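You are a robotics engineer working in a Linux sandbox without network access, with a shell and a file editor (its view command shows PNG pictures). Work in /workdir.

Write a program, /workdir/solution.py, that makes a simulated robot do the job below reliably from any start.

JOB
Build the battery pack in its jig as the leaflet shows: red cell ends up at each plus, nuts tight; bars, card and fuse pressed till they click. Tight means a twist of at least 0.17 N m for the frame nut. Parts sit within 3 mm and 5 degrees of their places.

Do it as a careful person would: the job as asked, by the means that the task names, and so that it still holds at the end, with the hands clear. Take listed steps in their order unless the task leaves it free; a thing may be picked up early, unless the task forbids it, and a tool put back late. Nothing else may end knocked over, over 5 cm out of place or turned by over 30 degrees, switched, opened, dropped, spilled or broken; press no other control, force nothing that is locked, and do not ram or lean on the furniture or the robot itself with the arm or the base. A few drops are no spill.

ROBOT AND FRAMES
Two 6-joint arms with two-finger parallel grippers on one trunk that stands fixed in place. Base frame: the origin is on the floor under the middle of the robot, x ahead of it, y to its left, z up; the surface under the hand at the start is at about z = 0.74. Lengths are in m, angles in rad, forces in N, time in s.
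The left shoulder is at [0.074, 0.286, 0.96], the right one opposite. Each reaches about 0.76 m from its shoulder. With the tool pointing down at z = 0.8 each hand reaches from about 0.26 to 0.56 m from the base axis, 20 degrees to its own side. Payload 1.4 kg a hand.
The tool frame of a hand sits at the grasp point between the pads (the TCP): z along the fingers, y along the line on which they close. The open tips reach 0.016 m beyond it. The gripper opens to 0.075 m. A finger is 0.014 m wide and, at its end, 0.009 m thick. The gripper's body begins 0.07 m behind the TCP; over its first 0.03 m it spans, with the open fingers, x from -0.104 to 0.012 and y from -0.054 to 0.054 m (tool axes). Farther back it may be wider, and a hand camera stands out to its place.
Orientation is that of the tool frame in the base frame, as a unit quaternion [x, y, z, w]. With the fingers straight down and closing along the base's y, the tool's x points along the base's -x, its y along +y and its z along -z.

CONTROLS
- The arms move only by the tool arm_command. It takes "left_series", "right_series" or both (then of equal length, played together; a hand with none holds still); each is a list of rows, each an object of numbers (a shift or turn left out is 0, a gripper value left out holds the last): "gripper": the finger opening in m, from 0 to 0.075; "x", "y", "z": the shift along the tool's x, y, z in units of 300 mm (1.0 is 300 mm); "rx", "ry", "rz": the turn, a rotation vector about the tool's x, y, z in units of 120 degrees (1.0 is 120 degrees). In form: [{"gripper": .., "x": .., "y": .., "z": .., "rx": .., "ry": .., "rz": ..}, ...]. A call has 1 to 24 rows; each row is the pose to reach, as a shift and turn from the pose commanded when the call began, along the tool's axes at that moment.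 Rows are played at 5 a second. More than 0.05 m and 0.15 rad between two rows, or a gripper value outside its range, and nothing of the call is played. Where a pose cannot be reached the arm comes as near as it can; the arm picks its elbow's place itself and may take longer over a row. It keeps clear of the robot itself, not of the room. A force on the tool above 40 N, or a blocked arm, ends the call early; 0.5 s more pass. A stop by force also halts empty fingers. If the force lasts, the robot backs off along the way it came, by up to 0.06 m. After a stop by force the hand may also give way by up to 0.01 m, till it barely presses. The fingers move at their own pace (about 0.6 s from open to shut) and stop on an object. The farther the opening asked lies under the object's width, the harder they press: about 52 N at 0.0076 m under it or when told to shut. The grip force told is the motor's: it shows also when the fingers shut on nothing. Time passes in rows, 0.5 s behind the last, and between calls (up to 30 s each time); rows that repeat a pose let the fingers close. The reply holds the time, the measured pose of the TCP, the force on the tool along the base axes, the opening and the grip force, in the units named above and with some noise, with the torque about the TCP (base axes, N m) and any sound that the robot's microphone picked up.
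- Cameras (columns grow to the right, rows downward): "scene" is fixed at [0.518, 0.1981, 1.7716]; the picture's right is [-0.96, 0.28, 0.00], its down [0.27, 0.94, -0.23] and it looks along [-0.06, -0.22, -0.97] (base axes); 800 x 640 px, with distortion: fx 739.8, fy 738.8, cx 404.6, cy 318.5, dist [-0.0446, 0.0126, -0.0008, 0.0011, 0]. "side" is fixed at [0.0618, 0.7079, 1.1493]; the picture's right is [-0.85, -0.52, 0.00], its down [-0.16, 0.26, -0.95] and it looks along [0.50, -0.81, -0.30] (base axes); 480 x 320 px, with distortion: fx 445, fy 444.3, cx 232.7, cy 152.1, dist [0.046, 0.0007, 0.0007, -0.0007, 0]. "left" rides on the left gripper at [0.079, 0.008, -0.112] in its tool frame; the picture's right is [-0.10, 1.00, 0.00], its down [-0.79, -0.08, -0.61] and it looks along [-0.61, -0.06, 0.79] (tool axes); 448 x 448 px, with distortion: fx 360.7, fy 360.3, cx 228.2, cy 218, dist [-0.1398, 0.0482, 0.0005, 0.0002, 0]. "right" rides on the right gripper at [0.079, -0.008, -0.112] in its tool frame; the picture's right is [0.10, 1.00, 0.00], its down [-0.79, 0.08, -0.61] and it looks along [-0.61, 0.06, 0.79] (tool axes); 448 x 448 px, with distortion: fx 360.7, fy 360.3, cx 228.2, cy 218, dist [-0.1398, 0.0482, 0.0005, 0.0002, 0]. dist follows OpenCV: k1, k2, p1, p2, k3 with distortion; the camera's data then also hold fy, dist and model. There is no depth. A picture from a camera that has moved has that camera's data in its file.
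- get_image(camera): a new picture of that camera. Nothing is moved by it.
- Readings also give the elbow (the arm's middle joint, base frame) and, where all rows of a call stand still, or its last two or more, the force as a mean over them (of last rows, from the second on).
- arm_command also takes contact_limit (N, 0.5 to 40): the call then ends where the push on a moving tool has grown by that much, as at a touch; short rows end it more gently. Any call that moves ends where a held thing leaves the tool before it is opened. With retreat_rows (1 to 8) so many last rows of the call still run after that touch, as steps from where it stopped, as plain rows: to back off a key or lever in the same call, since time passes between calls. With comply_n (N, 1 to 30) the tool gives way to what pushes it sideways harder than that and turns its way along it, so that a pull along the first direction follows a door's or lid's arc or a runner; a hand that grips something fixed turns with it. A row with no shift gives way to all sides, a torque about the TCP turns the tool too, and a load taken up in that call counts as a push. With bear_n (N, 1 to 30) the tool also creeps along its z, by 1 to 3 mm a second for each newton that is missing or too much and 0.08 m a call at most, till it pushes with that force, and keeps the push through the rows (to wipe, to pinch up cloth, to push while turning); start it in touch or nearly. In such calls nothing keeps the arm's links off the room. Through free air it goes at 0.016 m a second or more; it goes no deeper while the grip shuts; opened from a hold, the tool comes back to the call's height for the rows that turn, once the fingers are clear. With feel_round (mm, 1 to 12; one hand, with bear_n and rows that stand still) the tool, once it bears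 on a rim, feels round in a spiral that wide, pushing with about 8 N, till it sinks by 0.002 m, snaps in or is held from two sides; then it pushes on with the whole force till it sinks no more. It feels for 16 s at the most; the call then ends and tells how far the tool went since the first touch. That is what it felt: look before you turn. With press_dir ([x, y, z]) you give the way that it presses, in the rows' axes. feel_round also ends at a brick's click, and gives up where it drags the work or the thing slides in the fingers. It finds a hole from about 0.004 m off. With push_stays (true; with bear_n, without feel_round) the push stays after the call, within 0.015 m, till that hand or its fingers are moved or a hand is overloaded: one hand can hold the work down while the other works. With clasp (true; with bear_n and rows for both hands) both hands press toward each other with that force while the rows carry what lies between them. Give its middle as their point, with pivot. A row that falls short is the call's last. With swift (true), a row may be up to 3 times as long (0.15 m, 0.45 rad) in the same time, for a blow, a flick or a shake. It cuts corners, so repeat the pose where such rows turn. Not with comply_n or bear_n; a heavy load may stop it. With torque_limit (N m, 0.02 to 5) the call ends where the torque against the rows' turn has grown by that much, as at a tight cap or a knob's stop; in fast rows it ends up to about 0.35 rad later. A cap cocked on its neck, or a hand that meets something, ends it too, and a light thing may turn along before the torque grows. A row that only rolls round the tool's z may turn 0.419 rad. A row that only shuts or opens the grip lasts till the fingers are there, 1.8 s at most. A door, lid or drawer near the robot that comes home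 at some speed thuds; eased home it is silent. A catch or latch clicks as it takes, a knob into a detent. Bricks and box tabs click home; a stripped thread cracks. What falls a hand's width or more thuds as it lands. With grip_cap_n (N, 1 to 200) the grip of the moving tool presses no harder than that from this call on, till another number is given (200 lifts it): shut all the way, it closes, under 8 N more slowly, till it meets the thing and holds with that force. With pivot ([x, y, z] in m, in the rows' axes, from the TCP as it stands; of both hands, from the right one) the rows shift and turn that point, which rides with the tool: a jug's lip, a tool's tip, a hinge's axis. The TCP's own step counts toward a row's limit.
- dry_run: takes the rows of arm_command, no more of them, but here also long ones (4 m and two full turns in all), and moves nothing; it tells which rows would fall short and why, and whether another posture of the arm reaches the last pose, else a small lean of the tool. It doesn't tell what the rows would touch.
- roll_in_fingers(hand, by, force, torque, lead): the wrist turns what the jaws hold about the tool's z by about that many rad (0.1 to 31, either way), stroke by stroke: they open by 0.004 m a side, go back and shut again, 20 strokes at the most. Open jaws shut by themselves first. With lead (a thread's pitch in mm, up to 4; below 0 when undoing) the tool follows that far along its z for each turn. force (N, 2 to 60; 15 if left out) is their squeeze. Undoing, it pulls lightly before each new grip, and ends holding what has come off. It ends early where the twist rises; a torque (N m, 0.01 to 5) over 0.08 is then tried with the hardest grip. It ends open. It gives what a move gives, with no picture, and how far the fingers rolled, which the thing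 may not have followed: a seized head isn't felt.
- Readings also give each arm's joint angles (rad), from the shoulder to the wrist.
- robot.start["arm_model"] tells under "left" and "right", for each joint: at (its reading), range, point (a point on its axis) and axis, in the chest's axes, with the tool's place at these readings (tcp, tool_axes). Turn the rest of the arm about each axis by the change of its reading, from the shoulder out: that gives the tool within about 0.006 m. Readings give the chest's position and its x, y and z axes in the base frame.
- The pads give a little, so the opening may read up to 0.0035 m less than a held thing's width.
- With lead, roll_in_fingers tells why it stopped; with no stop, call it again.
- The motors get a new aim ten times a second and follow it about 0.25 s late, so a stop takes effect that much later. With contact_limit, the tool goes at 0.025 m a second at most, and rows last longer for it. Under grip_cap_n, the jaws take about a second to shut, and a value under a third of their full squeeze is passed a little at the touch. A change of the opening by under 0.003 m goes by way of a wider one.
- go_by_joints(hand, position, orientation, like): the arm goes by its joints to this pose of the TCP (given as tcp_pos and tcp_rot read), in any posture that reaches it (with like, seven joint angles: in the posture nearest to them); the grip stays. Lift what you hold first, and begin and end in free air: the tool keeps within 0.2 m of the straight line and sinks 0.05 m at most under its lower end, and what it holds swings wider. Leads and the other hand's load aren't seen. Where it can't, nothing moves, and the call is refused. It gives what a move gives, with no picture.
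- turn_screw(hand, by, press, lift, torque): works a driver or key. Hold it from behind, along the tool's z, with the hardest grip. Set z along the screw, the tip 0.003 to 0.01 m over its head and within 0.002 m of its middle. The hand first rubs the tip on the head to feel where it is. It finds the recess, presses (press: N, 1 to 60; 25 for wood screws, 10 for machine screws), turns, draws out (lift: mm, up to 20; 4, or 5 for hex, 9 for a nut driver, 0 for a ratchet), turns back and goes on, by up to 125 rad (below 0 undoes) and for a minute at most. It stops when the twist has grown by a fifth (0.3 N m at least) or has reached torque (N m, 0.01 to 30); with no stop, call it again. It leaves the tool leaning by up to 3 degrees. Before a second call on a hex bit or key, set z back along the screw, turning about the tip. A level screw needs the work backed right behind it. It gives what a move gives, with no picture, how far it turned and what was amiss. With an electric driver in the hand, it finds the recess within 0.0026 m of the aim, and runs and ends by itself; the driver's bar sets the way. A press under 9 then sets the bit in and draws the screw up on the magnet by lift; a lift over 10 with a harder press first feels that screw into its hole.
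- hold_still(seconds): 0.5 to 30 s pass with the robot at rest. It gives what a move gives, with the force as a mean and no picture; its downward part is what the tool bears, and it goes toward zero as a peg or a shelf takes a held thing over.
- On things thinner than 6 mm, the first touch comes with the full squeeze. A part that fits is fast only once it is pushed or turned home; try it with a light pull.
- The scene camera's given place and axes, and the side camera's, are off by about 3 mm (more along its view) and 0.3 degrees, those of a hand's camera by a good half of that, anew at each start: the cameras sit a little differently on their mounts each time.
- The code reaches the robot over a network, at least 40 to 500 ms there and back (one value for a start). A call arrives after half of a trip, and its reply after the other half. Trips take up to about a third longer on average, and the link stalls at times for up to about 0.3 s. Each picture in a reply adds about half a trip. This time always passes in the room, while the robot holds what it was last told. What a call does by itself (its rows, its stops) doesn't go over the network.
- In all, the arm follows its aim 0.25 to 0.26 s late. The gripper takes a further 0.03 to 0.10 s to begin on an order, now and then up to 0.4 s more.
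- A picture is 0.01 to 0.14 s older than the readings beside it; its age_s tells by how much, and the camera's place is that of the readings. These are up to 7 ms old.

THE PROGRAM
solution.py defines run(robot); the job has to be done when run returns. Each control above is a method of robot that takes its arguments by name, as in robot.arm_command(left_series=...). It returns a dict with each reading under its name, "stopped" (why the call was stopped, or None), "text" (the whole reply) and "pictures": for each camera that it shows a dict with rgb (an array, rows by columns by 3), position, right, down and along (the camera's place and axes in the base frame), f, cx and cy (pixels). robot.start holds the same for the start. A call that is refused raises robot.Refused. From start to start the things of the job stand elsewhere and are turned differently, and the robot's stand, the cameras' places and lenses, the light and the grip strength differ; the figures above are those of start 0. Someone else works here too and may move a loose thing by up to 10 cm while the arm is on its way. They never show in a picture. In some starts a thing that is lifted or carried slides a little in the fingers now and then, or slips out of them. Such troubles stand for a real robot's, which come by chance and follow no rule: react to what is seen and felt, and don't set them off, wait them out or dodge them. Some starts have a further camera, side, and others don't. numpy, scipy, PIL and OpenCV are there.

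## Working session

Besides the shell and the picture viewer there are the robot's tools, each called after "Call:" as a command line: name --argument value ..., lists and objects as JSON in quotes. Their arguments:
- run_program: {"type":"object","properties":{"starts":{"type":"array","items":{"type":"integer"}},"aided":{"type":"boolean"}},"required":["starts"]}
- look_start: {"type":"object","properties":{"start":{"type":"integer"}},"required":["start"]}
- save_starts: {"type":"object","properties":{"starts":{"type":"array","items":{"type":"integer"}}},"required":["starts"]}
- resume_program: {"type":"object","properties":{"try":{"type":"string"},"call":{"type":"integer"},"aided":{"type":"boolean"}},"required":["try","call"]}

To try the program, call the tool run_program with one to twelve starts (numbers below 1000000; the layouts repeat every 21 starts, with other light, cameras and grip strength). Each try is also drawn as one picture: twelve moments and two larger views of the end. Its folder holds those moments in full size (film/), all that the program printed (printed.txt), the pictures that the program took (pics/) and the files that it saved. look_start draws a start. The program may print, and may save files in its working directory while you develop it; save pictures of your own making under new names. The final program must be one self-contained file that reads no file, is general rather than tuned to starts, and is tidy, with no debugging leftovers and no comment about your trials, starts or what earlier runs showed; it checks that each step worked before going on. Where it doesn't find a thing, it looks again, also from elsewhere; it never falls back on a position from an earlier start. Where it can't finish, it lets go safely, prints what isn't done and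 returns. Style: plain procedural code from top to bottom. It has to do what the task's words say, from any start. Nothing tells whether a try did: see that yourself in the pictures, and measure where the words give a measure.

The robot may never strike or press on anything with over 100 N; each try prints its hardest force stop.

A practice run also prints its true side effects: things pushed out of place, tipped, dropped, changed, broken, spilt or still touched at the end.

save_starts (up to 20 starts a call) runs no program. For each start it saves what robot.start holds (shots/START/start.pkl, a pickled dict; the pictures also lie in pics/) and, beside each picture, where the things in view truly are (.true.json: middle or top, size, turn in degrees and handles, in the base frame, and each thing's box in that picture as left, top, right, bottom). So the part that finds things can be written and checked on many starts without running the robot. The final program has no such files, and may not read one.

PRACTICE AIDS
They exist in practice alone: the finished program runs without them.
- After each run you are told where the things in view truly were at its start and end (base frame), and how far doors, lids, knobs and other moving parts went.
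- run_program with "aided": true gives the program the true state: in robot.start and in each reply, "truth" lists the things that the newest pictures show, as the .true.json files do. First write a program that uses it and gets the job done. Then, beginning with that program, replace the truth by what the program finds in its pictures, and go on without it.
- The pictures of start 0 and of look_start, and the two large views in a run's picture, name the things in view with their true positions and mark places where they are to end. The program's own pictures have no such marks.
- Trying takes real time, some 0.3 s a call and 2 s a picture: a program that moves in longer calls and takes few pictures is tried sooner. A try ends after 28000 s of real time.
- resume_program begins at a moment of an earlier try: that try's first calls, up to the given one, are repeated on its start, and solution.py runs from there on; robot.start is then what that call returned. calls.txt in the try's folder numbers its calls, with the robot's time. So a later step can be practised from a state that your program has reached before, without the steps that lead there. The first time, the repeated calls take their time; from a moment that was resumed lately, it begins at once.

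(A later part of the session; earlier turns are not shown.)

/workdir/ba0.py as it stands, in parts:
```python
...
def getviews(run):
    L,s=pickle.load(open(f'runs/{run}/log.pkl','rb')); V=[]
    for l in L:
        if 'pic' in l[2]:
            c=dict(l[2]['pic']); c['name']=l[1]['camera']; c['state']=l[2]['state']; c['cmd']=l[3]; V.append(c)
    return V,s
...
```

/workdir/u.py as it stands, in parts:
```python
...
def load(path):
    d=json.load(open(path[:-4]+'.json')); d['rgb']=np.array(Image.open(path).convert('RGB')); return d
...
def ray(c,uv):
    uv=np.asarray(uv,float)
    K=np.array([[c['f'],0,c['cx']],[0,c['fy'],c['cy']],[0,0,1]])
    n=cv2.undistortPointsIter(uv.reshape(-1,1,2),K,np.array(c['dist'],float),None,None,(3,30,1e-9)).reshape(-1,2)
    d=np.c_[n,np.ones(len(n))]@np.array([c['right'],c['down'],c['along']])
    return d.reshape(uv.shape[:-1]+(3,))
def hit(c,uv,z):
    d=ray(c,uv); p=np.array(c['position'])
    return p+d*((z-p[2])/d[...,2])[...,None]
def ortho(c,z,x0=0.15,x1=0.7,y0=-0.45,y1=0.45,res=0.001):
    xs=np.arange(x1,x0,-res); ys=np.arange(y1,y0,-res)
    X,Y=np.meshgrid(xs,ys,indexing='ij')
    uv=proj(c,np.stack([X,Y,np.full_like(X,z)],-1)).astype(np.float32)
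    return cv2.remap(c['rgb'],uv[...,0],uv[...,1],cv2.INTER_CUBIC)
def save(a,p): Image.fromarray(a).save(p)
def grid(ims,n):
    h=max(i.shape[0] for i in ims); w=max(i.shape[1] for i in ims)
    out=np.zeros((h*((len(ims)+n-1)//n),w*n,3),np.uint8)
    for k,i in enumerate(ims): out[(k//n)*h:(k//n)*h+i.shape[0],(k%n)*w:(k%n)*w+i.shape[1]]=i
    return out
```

Call:
run_program --starts '[12,13,14,15,16,17,18,19]'

```text
start 12: the program ran to its end; ended at 44 s after 25 calls; force stops 0; side effects: none; picture: runs/009_start12/film.png
truly, at the start (base frame, m): 
truly, at the end (base frame, m):

start 13: the program ran to its end; ended at 46 s after 25 calls; force stops 0; side effects: none; picture: runs/009_start13/film.png
truly, at the start (base frame, m): 
truly, at the end (base frame, m):

start 14: the program ran to its end; ended at 46 s after 25 calls; force stops 0; side effects: none; picture: runs/009_start14/film.png
truly, at the start (base frame, m): 
truly, at the end (base frame, m):

start 15: the program ran to its end; ended at 42 s after 25 calls; force stops 0; side effects: none; picture: runs/009_start15/film.png
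truly, at the start (base frame, m): 
truly, at the end (base frame, m):

start 16: the program ran to its end; ended at 41 s after 25 calls; force stops 0; side effects: none; picture: runs/009_start16/film.png
truly, at the start (base frame, m): 
truly, at the end (base frame, m):

start 17: the program ran to its end; ended at 46 s after 25 calls; force stops 0; side effects: none; picture: runs/009_start17/film.png
truly, at the start (base frame, m): 
truly, at the end (base frame, m):

start 18: the program ran to its end; ended at 41 s after 25 calls; force stops 0; side effects: none; picture: runs/009_start18/film.png
truly, at the start (base frame, m): 
truly, at the end (base frame, m):

start 19: the program ran to its end; ended at 42 s after 25 calls; force stops 0; side effects: none; picture: runs/009_start19/film.png
truly, at the start (base frame, m): 
truly, at the end (base frame, m):
```

```bash
cd /workdir; ls -l --time-style=full-iso runs/008*/log.pkl | awk '{print $7,$9}'
```

```text
09:15:24.590794452 runs/008_start0/log.pkl
09:15:19.442794330 runs/008_start1/log.pkl
09:15:16.954794271 runs/008_start10/log.pkl
09:15:17.834794292 runs/008_start11/log.pkl
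09:15:48.910795029 runs/008_start2/log.pkl
09:15:00.662793884 runs/008_start3/log.pkl
09:14:54.014793726 runs/008_start4/log.pkl
09:15:47.754795002 runs/008_start5/log.pkl
09:15:48.218795013 runs/008_start6/log.pkl
09:15:47.250794990 runs/008_start7/log.pkl
09:14:52.482793690 runs/008_start8/log.pkl
09:14:52.030793679 runs/008_start9/log.pkl
```

```bash
cd /workdir; cat > c1.py <<'EOF'
from ba0 import *
ims=[]
for s in range(20):
    V,_=getviews(f"{'008' if s<12 else '009'}_start{s}"); c=V[0]
    o=ortho(c,.755,x0=.2,x1=.75,y0=-.55,y1=.42,res=.0018).astype(np.float32)
    m=o[80:220,100:430].reshape(-1,3); m=m[m[:,1]>m[:,0]+4]; t=np.median(m,0); print(s,t,(t/t[1]).round(2),end=' | ')
    o=np.clip(o*np.array([110,145,132])/t,0,255).astype(np.uint8); cv2.putText(o,str(s),(5,20),0,.7,(255,255,0),2); ims.append(o)
save(grid(ims[:12],3),'v/a.png'); save(grid(ims[12:],3),'v/b.png')
EOF
python3 c1.py
```

```text
0 [112. 128. 123.] [0.88 1.   0.96] | 1 [132. 153. 139.] [0.86 1.   0.91] | 2 [130. 158. 160.] [0.82 1.   1.01] | 3 [115. 135. 131.] [0.85 1.   0.97] | 4 [158. 177. 162.] [0.89 1.   0.92] | 5 [109. 127. 121.] [0.86 1.   0.95] | 6 [111. 122. 110.] [0.91 1.   0.9 ] | 7 [138. 156. 141.] [0.88 1.   0.9 ] | 8 [ 99. 112. 104.] [0.88 1.   0.93] | 9 [112. 135. 134.] [0.83 1.   0.99] | 10 [ 89. 105. 100.] [0.85 1.   0.95] | 11 [ 90. 106. 100.] [0.85 1.   0.94] | 12 [108. 129. 133.] [0.84 1.   1.03] | 13 [124. 135. 124.] [0.92 1.   0.92] | 14 [123. 145. 140.] [0.85 1.   0.97] | 15 [123. 137. 130.] [0.9  1.   0.95] | 16 [122. 138. 131.] [0.88 1.   0.95] | 17 [128. 148. 144.] [0.86 1.   0.97] | 18 [141. 162. 152.] [0.87 1.   0.94] | 19 [140. 163. 165.] [0.86 1.   1.01] | 
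```

View /workdir/v/a.png

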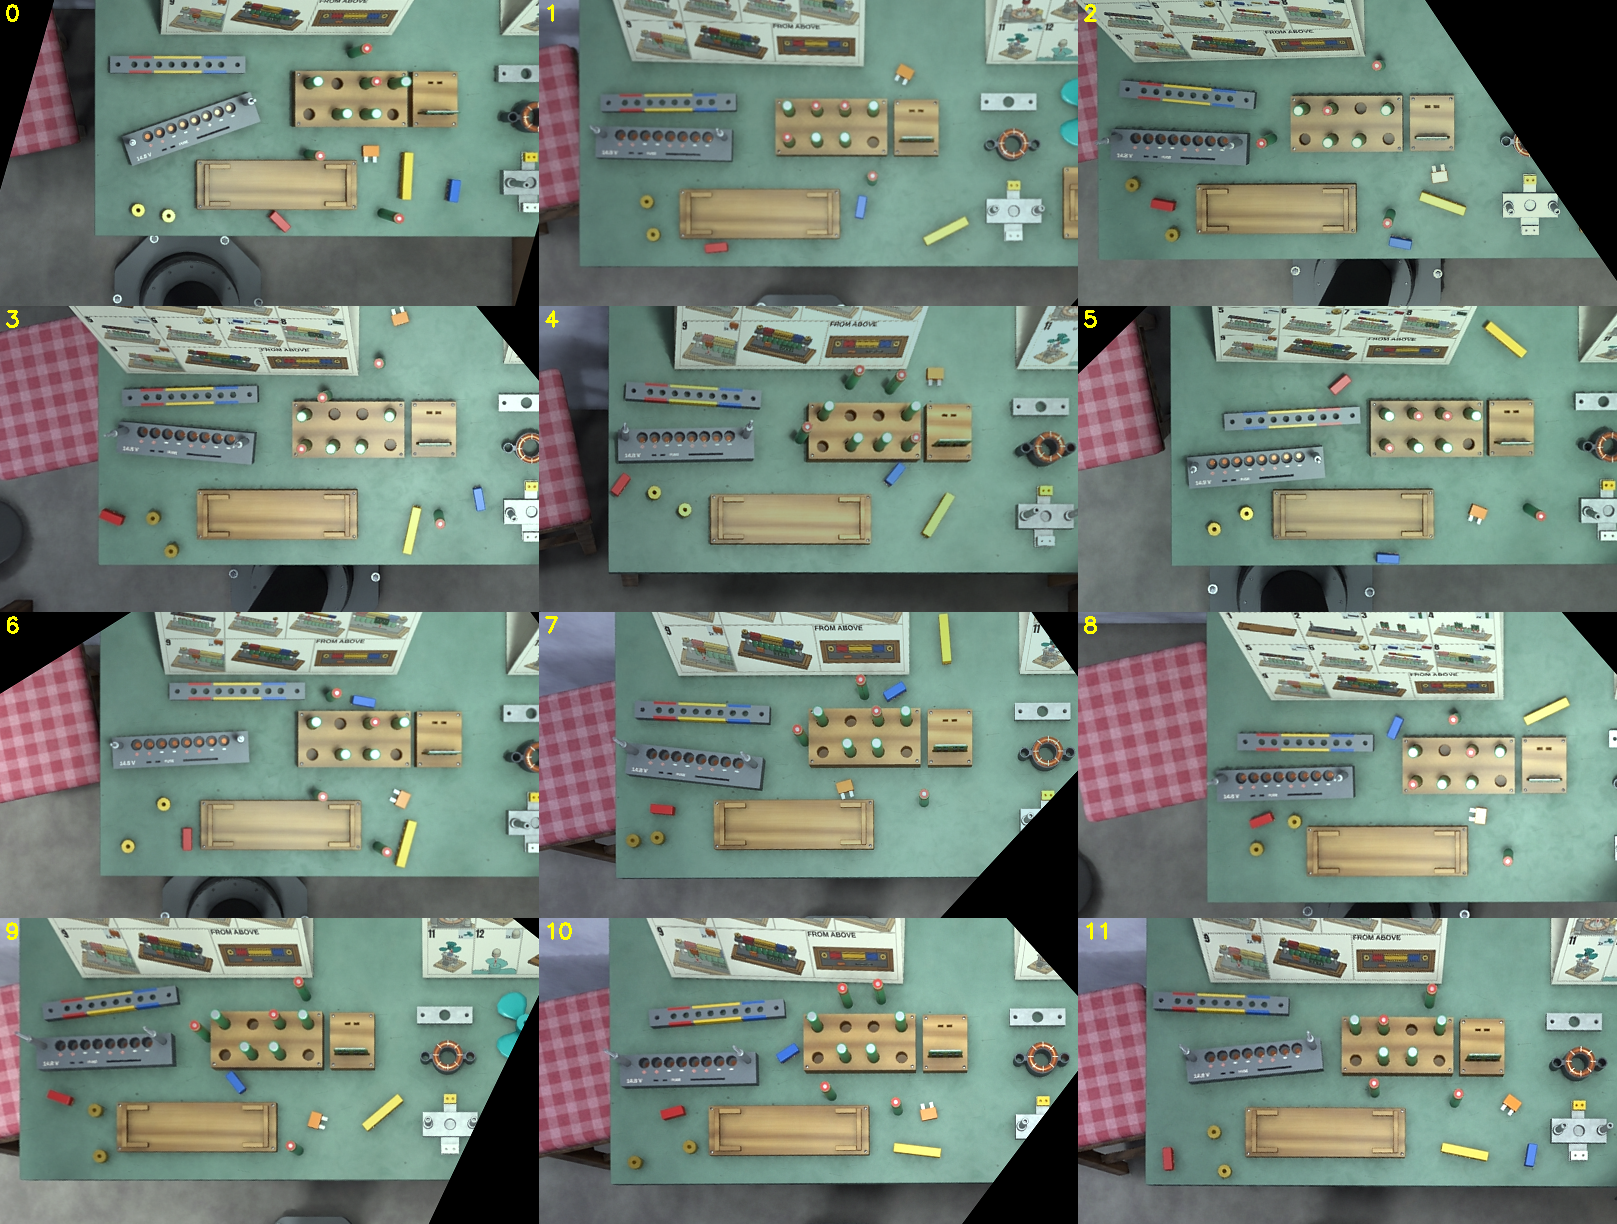

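View /workdir/v/b.png

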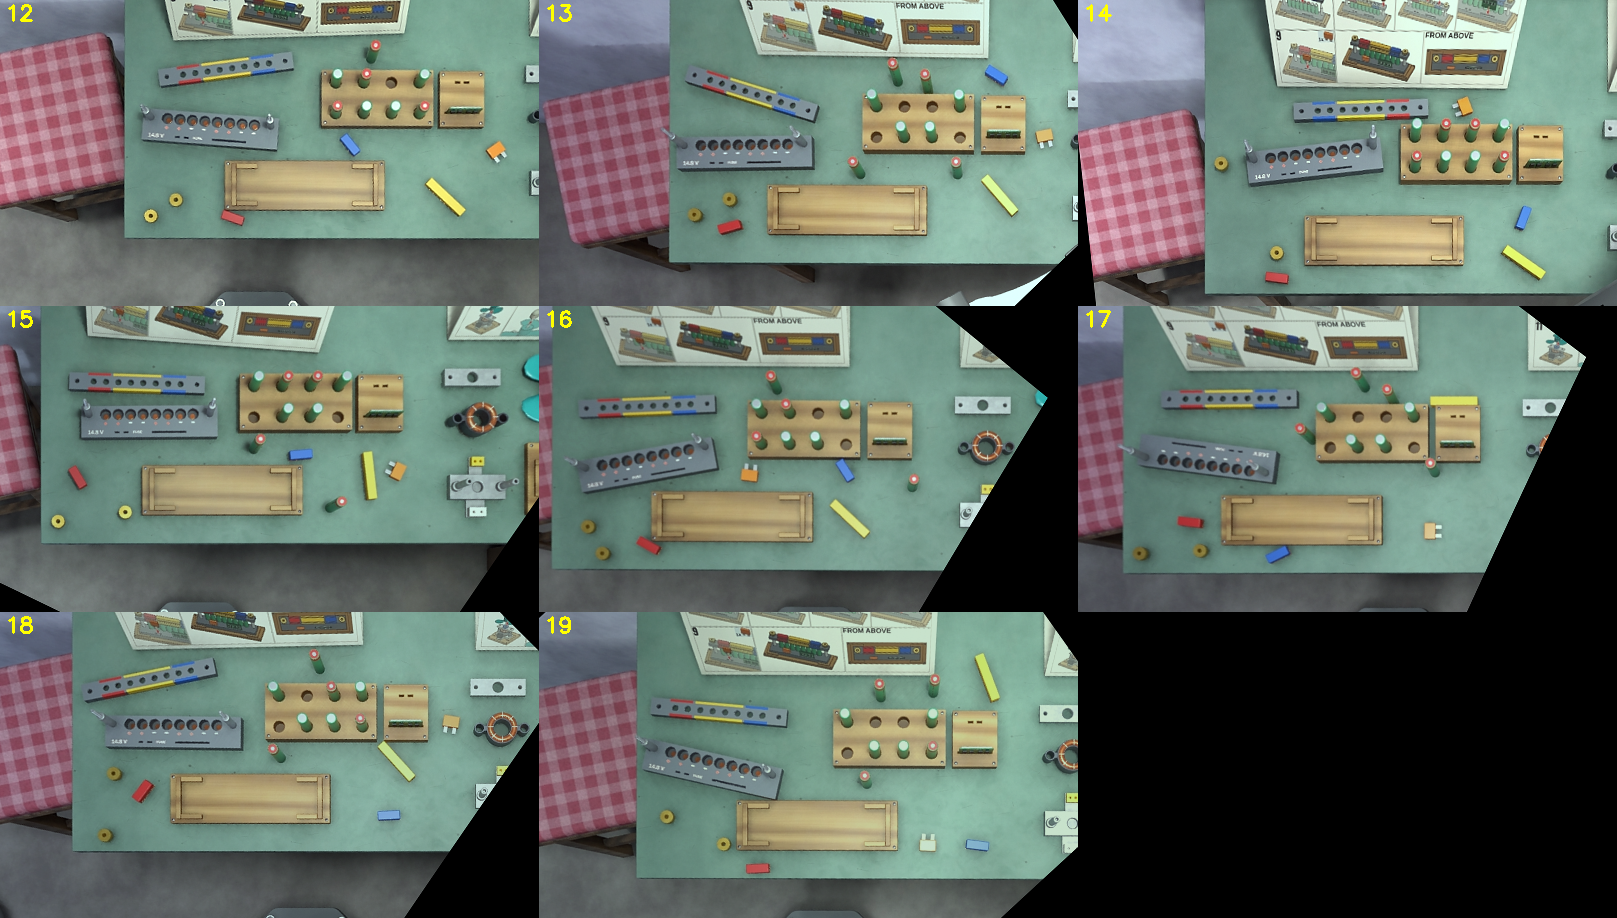

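```bash
cd /workdir; python3 -c "
from u import *
c=load('shots/7/pics/000_scene.png')
uv=np.array([[518,42],[772,238],[630,385],[433,212]],float)
b=hit(c,uv[2:],.742); print(b,np.linalg.norm(b[0]-b[1]))
d=(b[0]-b[1])/np.linalg.norm(b[0]-b[1]); p=np.array(c['position'])
for u,bb in((uv[0],b[1]),(uv[1],b[0])):
    r=ray(c,u); t=((bb-p)@d)/(r@d); q=p+t*r-bb; print(q,np.linalg.norm(q),np.degrees(np.arcsin(q[2]/np.linalg.norm(q))))
L=lambda n:load('runs/'+n+'.png')['rgb']
ims=[L('005_start2/pics/004_left')[55:195,90:210],L('004_start2/pics/'+sorted(__import__('os').listdir('runs/004_start2/pics'))[0][:0]+'012_left')[140:280,0:120],L('005_start2/pics/063_right')[0:140,130:270],L('005_start2/pics/009_left')[0:140,30:160]]
import glob
f=sorted(glob.glob('runs/004_start2/pics/*_right.png'))
ims+=[load(f[8])['rgb'][20:160,80:200],load(f[4])['rgb'][120:260,140:280],load(f[10])['rgb'][110:250,20:140],L('005_start2/pics/006_left')[100:240,100:230]]
save(cv2.resize(grid(ims,4),None,fx=3,fy=3,interpolation=cv2.INTER_CUBIC),'v/b.png')
"
```

```text
[[ 0.64618163 -0.24331142  0.742     ]
 [ 0.63625084  0.16741117  0.742     ]] 0.41084263597988635
[0.14872613 0.00359602 0.26816134] 0.306664138181085 60.97951843935
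[ 0.78593823  0.01900305 -0.52322518] 0.9443646589783558 -33.6453015953997
```

View /workdir/v/b.png

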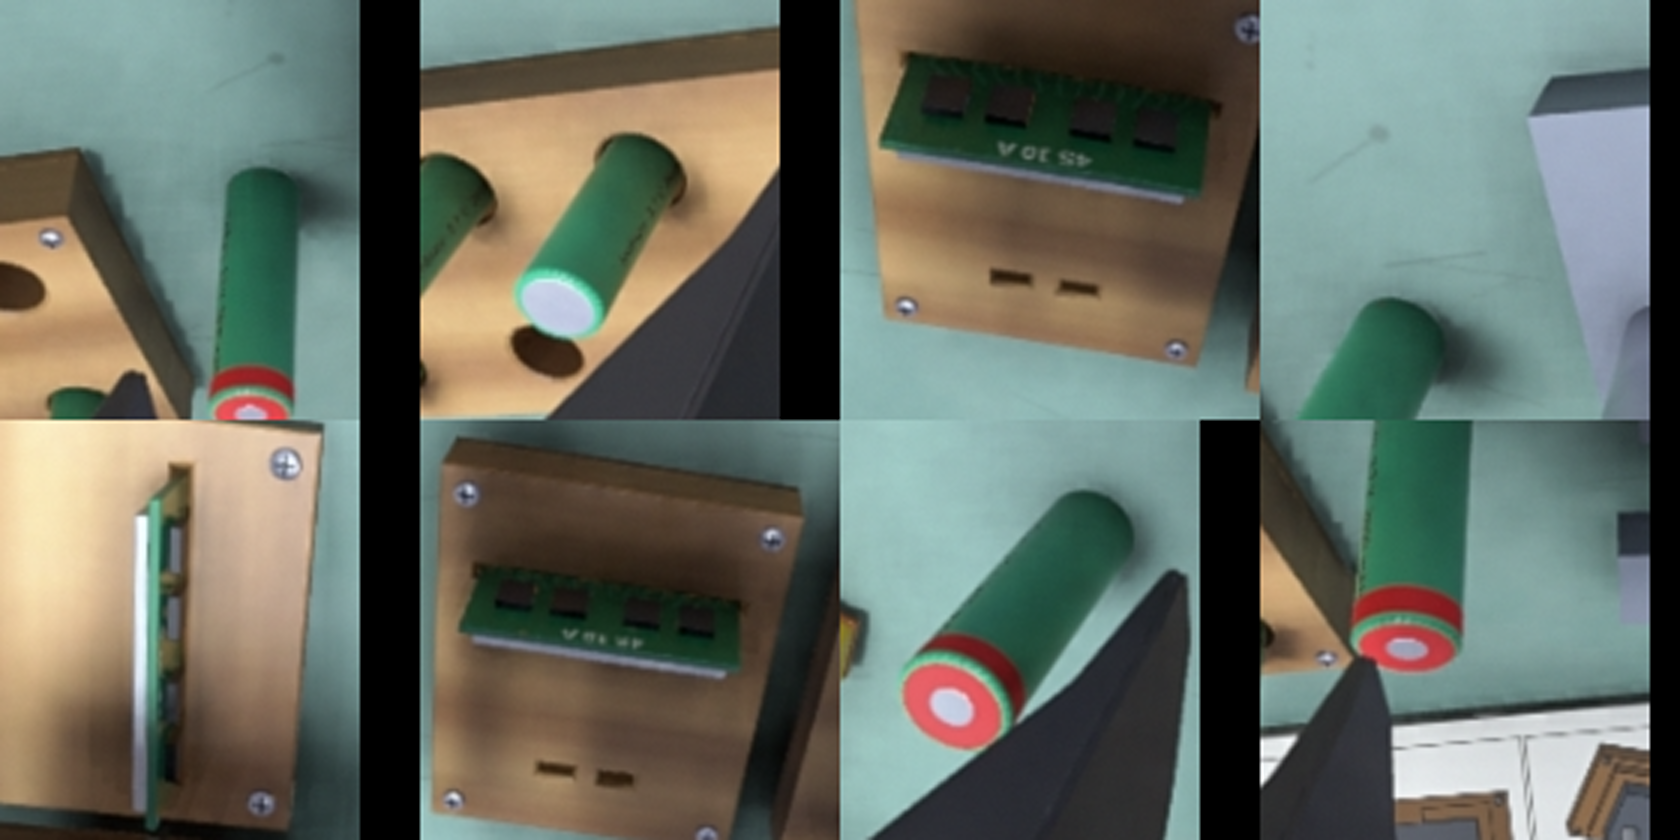

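```bash
cd /workdir; ls; wc -l *.py; ls runs; cat u.py kin.py ex.py
```

```text
ba0.py
ba1.py
ba2.py
c1.py
e1.py
e2.py
e3.py
e4.py
e5.py
ex.py
fit.py
g1.py
g2.py
k1.py
k2.py
k3.py
kin.py
mod.py
pics
runs
shots
solution.py
start0
u.py
v
   53 ba0.py
   98 ba1.py
   10 ba2.py
    8 c1.py
   16 e1.py
   10 e2.py
   15 e3.py
   24 e4.py
   10 e5.py
   31 ex.py
   78 fit.py
   15 g1.py
   38 g2.py
   12 k1.py
    8 k2.py
   25 k3.py
   29 kin.py
   32 mod.py
   70 solution.py
   33 u.py
  615 total
001_start0
003_start0
004_start2
005_start2
006_start2
007_start0
007_start2
007_start3
008_start0
008_start1
008_start10
008_start11
008_start2
008_start3
008_start4
008_start5
008_start6
008_start7
008_start8
008_start9
009_start12
009_start13
009_start14
009_start15
009_start16
009_start17
009_start18
009_start19
import numpy as np, cv2, json, pickle
from PIL import Image
def load(path):
    d=json.load(open(path[:-4]+'.json')); d['rgb']=np.array(Image.open(path).convert('RGB')); return d
def proj(c,P):
    P=np.asarray(P,float)-np.array(c['position'])
    R=np.array([c['right'],c['down'],c['along']])
    q=P@R.T
    x=q[...,0]/q[...,2]; y=q[...,1]/q[...,2]
    k1,k2,p1,p2,k3=c['dist']
    r2=x*x+y*y; s=1+k1*r2+k2*r2*r2+k3*r2**3
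    xd=x*s+2*p1*x*y+p2*(r2+2*x*x); yd=y*s+p1*(r2+2*y*y)+2*p2*x*y
    return np.stack([c['f']*xd+c['cx'],c['fy']*yd+c['cy']],-1)
def ray(c,uv):
    uv=np.asarray(uv,float)
    K=np.array([[c['f'],0,c['cx']],[0,c['fy'],c['cy']],[0,0,1]])
    n=cv2.undistortPointsIter(uv.reshape(-1,1,2),K,np.array(c['dist'],float),None,None,(3,30,1e-9)).reshape(-1,2)
    d=np.c_[n,np.ones(len(n))]@np.array([c['right'],c['down'],c['along']])
    return d.reshape(uv.shape[:-1]+(3,))
def hit(c,uv,z):
    d=ray(c,uv); p=np.array(c['position'])
    return p+d*((z-p[2])/d[...,2])[...,None]
def ortho(c,z,x0=0.15,x1=0.7,y0=-0.45,y1=0.45,res=0.001):
    xs=np.arange(x1,x0,-res); ys=np.arange(y1,y0,-res)
    X,Y=np.meshgrid(xs,ys,indexing='ij')
    uv=proj(c,np.stack([X,Y,np.full_like(X,z)],-1)).astype(np.float32)
    return cv2.remap(c['rgb'],uv[...,0],uv[...,1],cv2.INTER_CUBIC)
def save(a,p): Image.fromarray(a).save(p)
def grid(ims,n):
    h=max(i.shape[0] for i in ims); w=max(i.shape[1] for i in ims)
    out=np.zeros((h*((len(ims)+n-1)//n),w*n,3),np.uint8)
    for k,i in enumerate(ims): out[(k//n)*h:(k//n)*h+i.shape[0],(k%n)*w:(k%n)*w+i.shape[1]]=i
    return out
import numpy as np
from scipy.spatial.transform import Rotation as Rot
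J=[0,1,3,4,5,6]
def rv(v): return Rot.from_rotvec(v).as_matrix()
def lg(R): return Rot.from_matrix(R).as_rotvec()
def T(R,p):
    M=np.eye(4); M[:3,:3]=R; M[:3,3]=p; return M
def tcp(r,h): return T(Rot.from_quat(r[h+'_tcp_rot']).as_matrix(), r[h+'_tcp_pos'])
def down(yaw=0,pitch=0,roll=0):
    return rv([0,0,np.radians(yaw)])@np.diag([-1.,1,-1])@rv([0,-np.radians(pitch),0])@rv([np.radians(roll),0,0])
def fk(m,q,chest=(0,0,0.96)):
    M=T(np.eye(3),chest); ax=[];pt=[]
    for k,j in enumerate(J):
        a=np.array(m['axis'][j]); a=a/np.linalg.norm(a); p=np.array(m['point'][j])
        ax.append(M[:3,:3]@a); pt.append(M[:3,:3]@p+M[:3,3])
        R=rv(a*(q[k]-m['at'][j])); M=M@T(R,p-R@p)
    u,_,vt=np.linalg.svd(np.array(m['tool_axes']).T)
    return M@T(u@vt,m['tcp']),np.array(ax),np.array(pt)
def ik(m,G,q0=None):
    lo,hi=np.array([m['range'][j] for j in J]).T.copy(); lo[2]=0.3
    q=np.array([m['at'][j] for j in J]) if q0 is None else np.array(q0)
    for i in range(60):
        M,ax,pt=fk(m,q)
        e=np.r_[G[:3,3]-M[:3,3],0.3*lg(G[:3,:3]@M[:3,:3].T)]
        if np.linalg.norm(e)<1e-5: break
        A=np.c_[np.cross(ax,M[:3,3]-pt),0.3*ax].T
        d=np.linalg.solve(A.T@A+1e-4*np.eye(6),A.T@e)
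        q=np.clip(q+d*min(1,0.4/np.abs(d).max()),lo,hi)
    return q,np.linalg.norm(e)
import sys,pickle,time,os
class X: pass
S=X()
def init(robot):
    S.robot=robot; S.r=robot.start; S.log=[]; S.cmd={h:tcp(S.r,h) for h in('left','right')}
def call(name,**k):
    r=getattr(S.robot,name)(**k)
    if 'time' in r and name!='get_image': S.r=r
    S.log.append((name,k,{a:b for a,b in r.items() if a!='pictures'},{h:S.cmd[h].copy() for h in S.cmd}))
    return r
def go(h,G,grip=None,step=0.04,hold=0,**kw):
    A=S.cmd[h]
    d=A[:3,:3].T@(G[:3,3]-A[:3,3]); w=lg(A[:3,:3].T@G[:3,:3])
    n=int(max(1,np.ceil(np.linalg.norm(d)/step),np.ceil(np.linalg.norm(w)/0.13)))
    if n+hold>24:
        go(h,A@T(rv(w/2),d/2),grip,step,**kw); return go(h,G,grip,step,hold,**kw)
    rows=[]
    for i in range(1,n+1+hold):
        f=min(1,i/n)
        row=dict(zip(('x','y','z','rx','ry','rz'),map(float,np.r_[d*f/0.3,w*f/np.radians(120)])))
        if grip is not None: row['gripper']=grip
        rows.append(row)
    S.cmd[h]=G.copy()
    r=call('arm_command',**{h+'_series':rows},**kw)
    M=tcp(r,h)
    print(len(S.log),h,'t',r['time'],'cmd',G[:3,3].round(4),'err mm',((M[:3,3]-G[:3,3])*1e3).round(1),'deg',np.degrees(lg(M[:3,:3]@G[:3,:3].T)).round(1),'F',r[h+'_wrist_force'],'gap',r[h+'_finger_gap'],r['stopped'] or '')
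    return r
def pic(c):
    r=call('get_image',camera=c); S.log[-1][2]['pic']=r['pictures'][c]; S.log[-1][2]['state']={a:b for a,b in S.r.items() if a!='pictures'}; return r['pictures'][c]
def done():
    pickle.dump((S.log,{a:b for a,b in S.robot.start.items()}),open('log.pkl','wb'))
```

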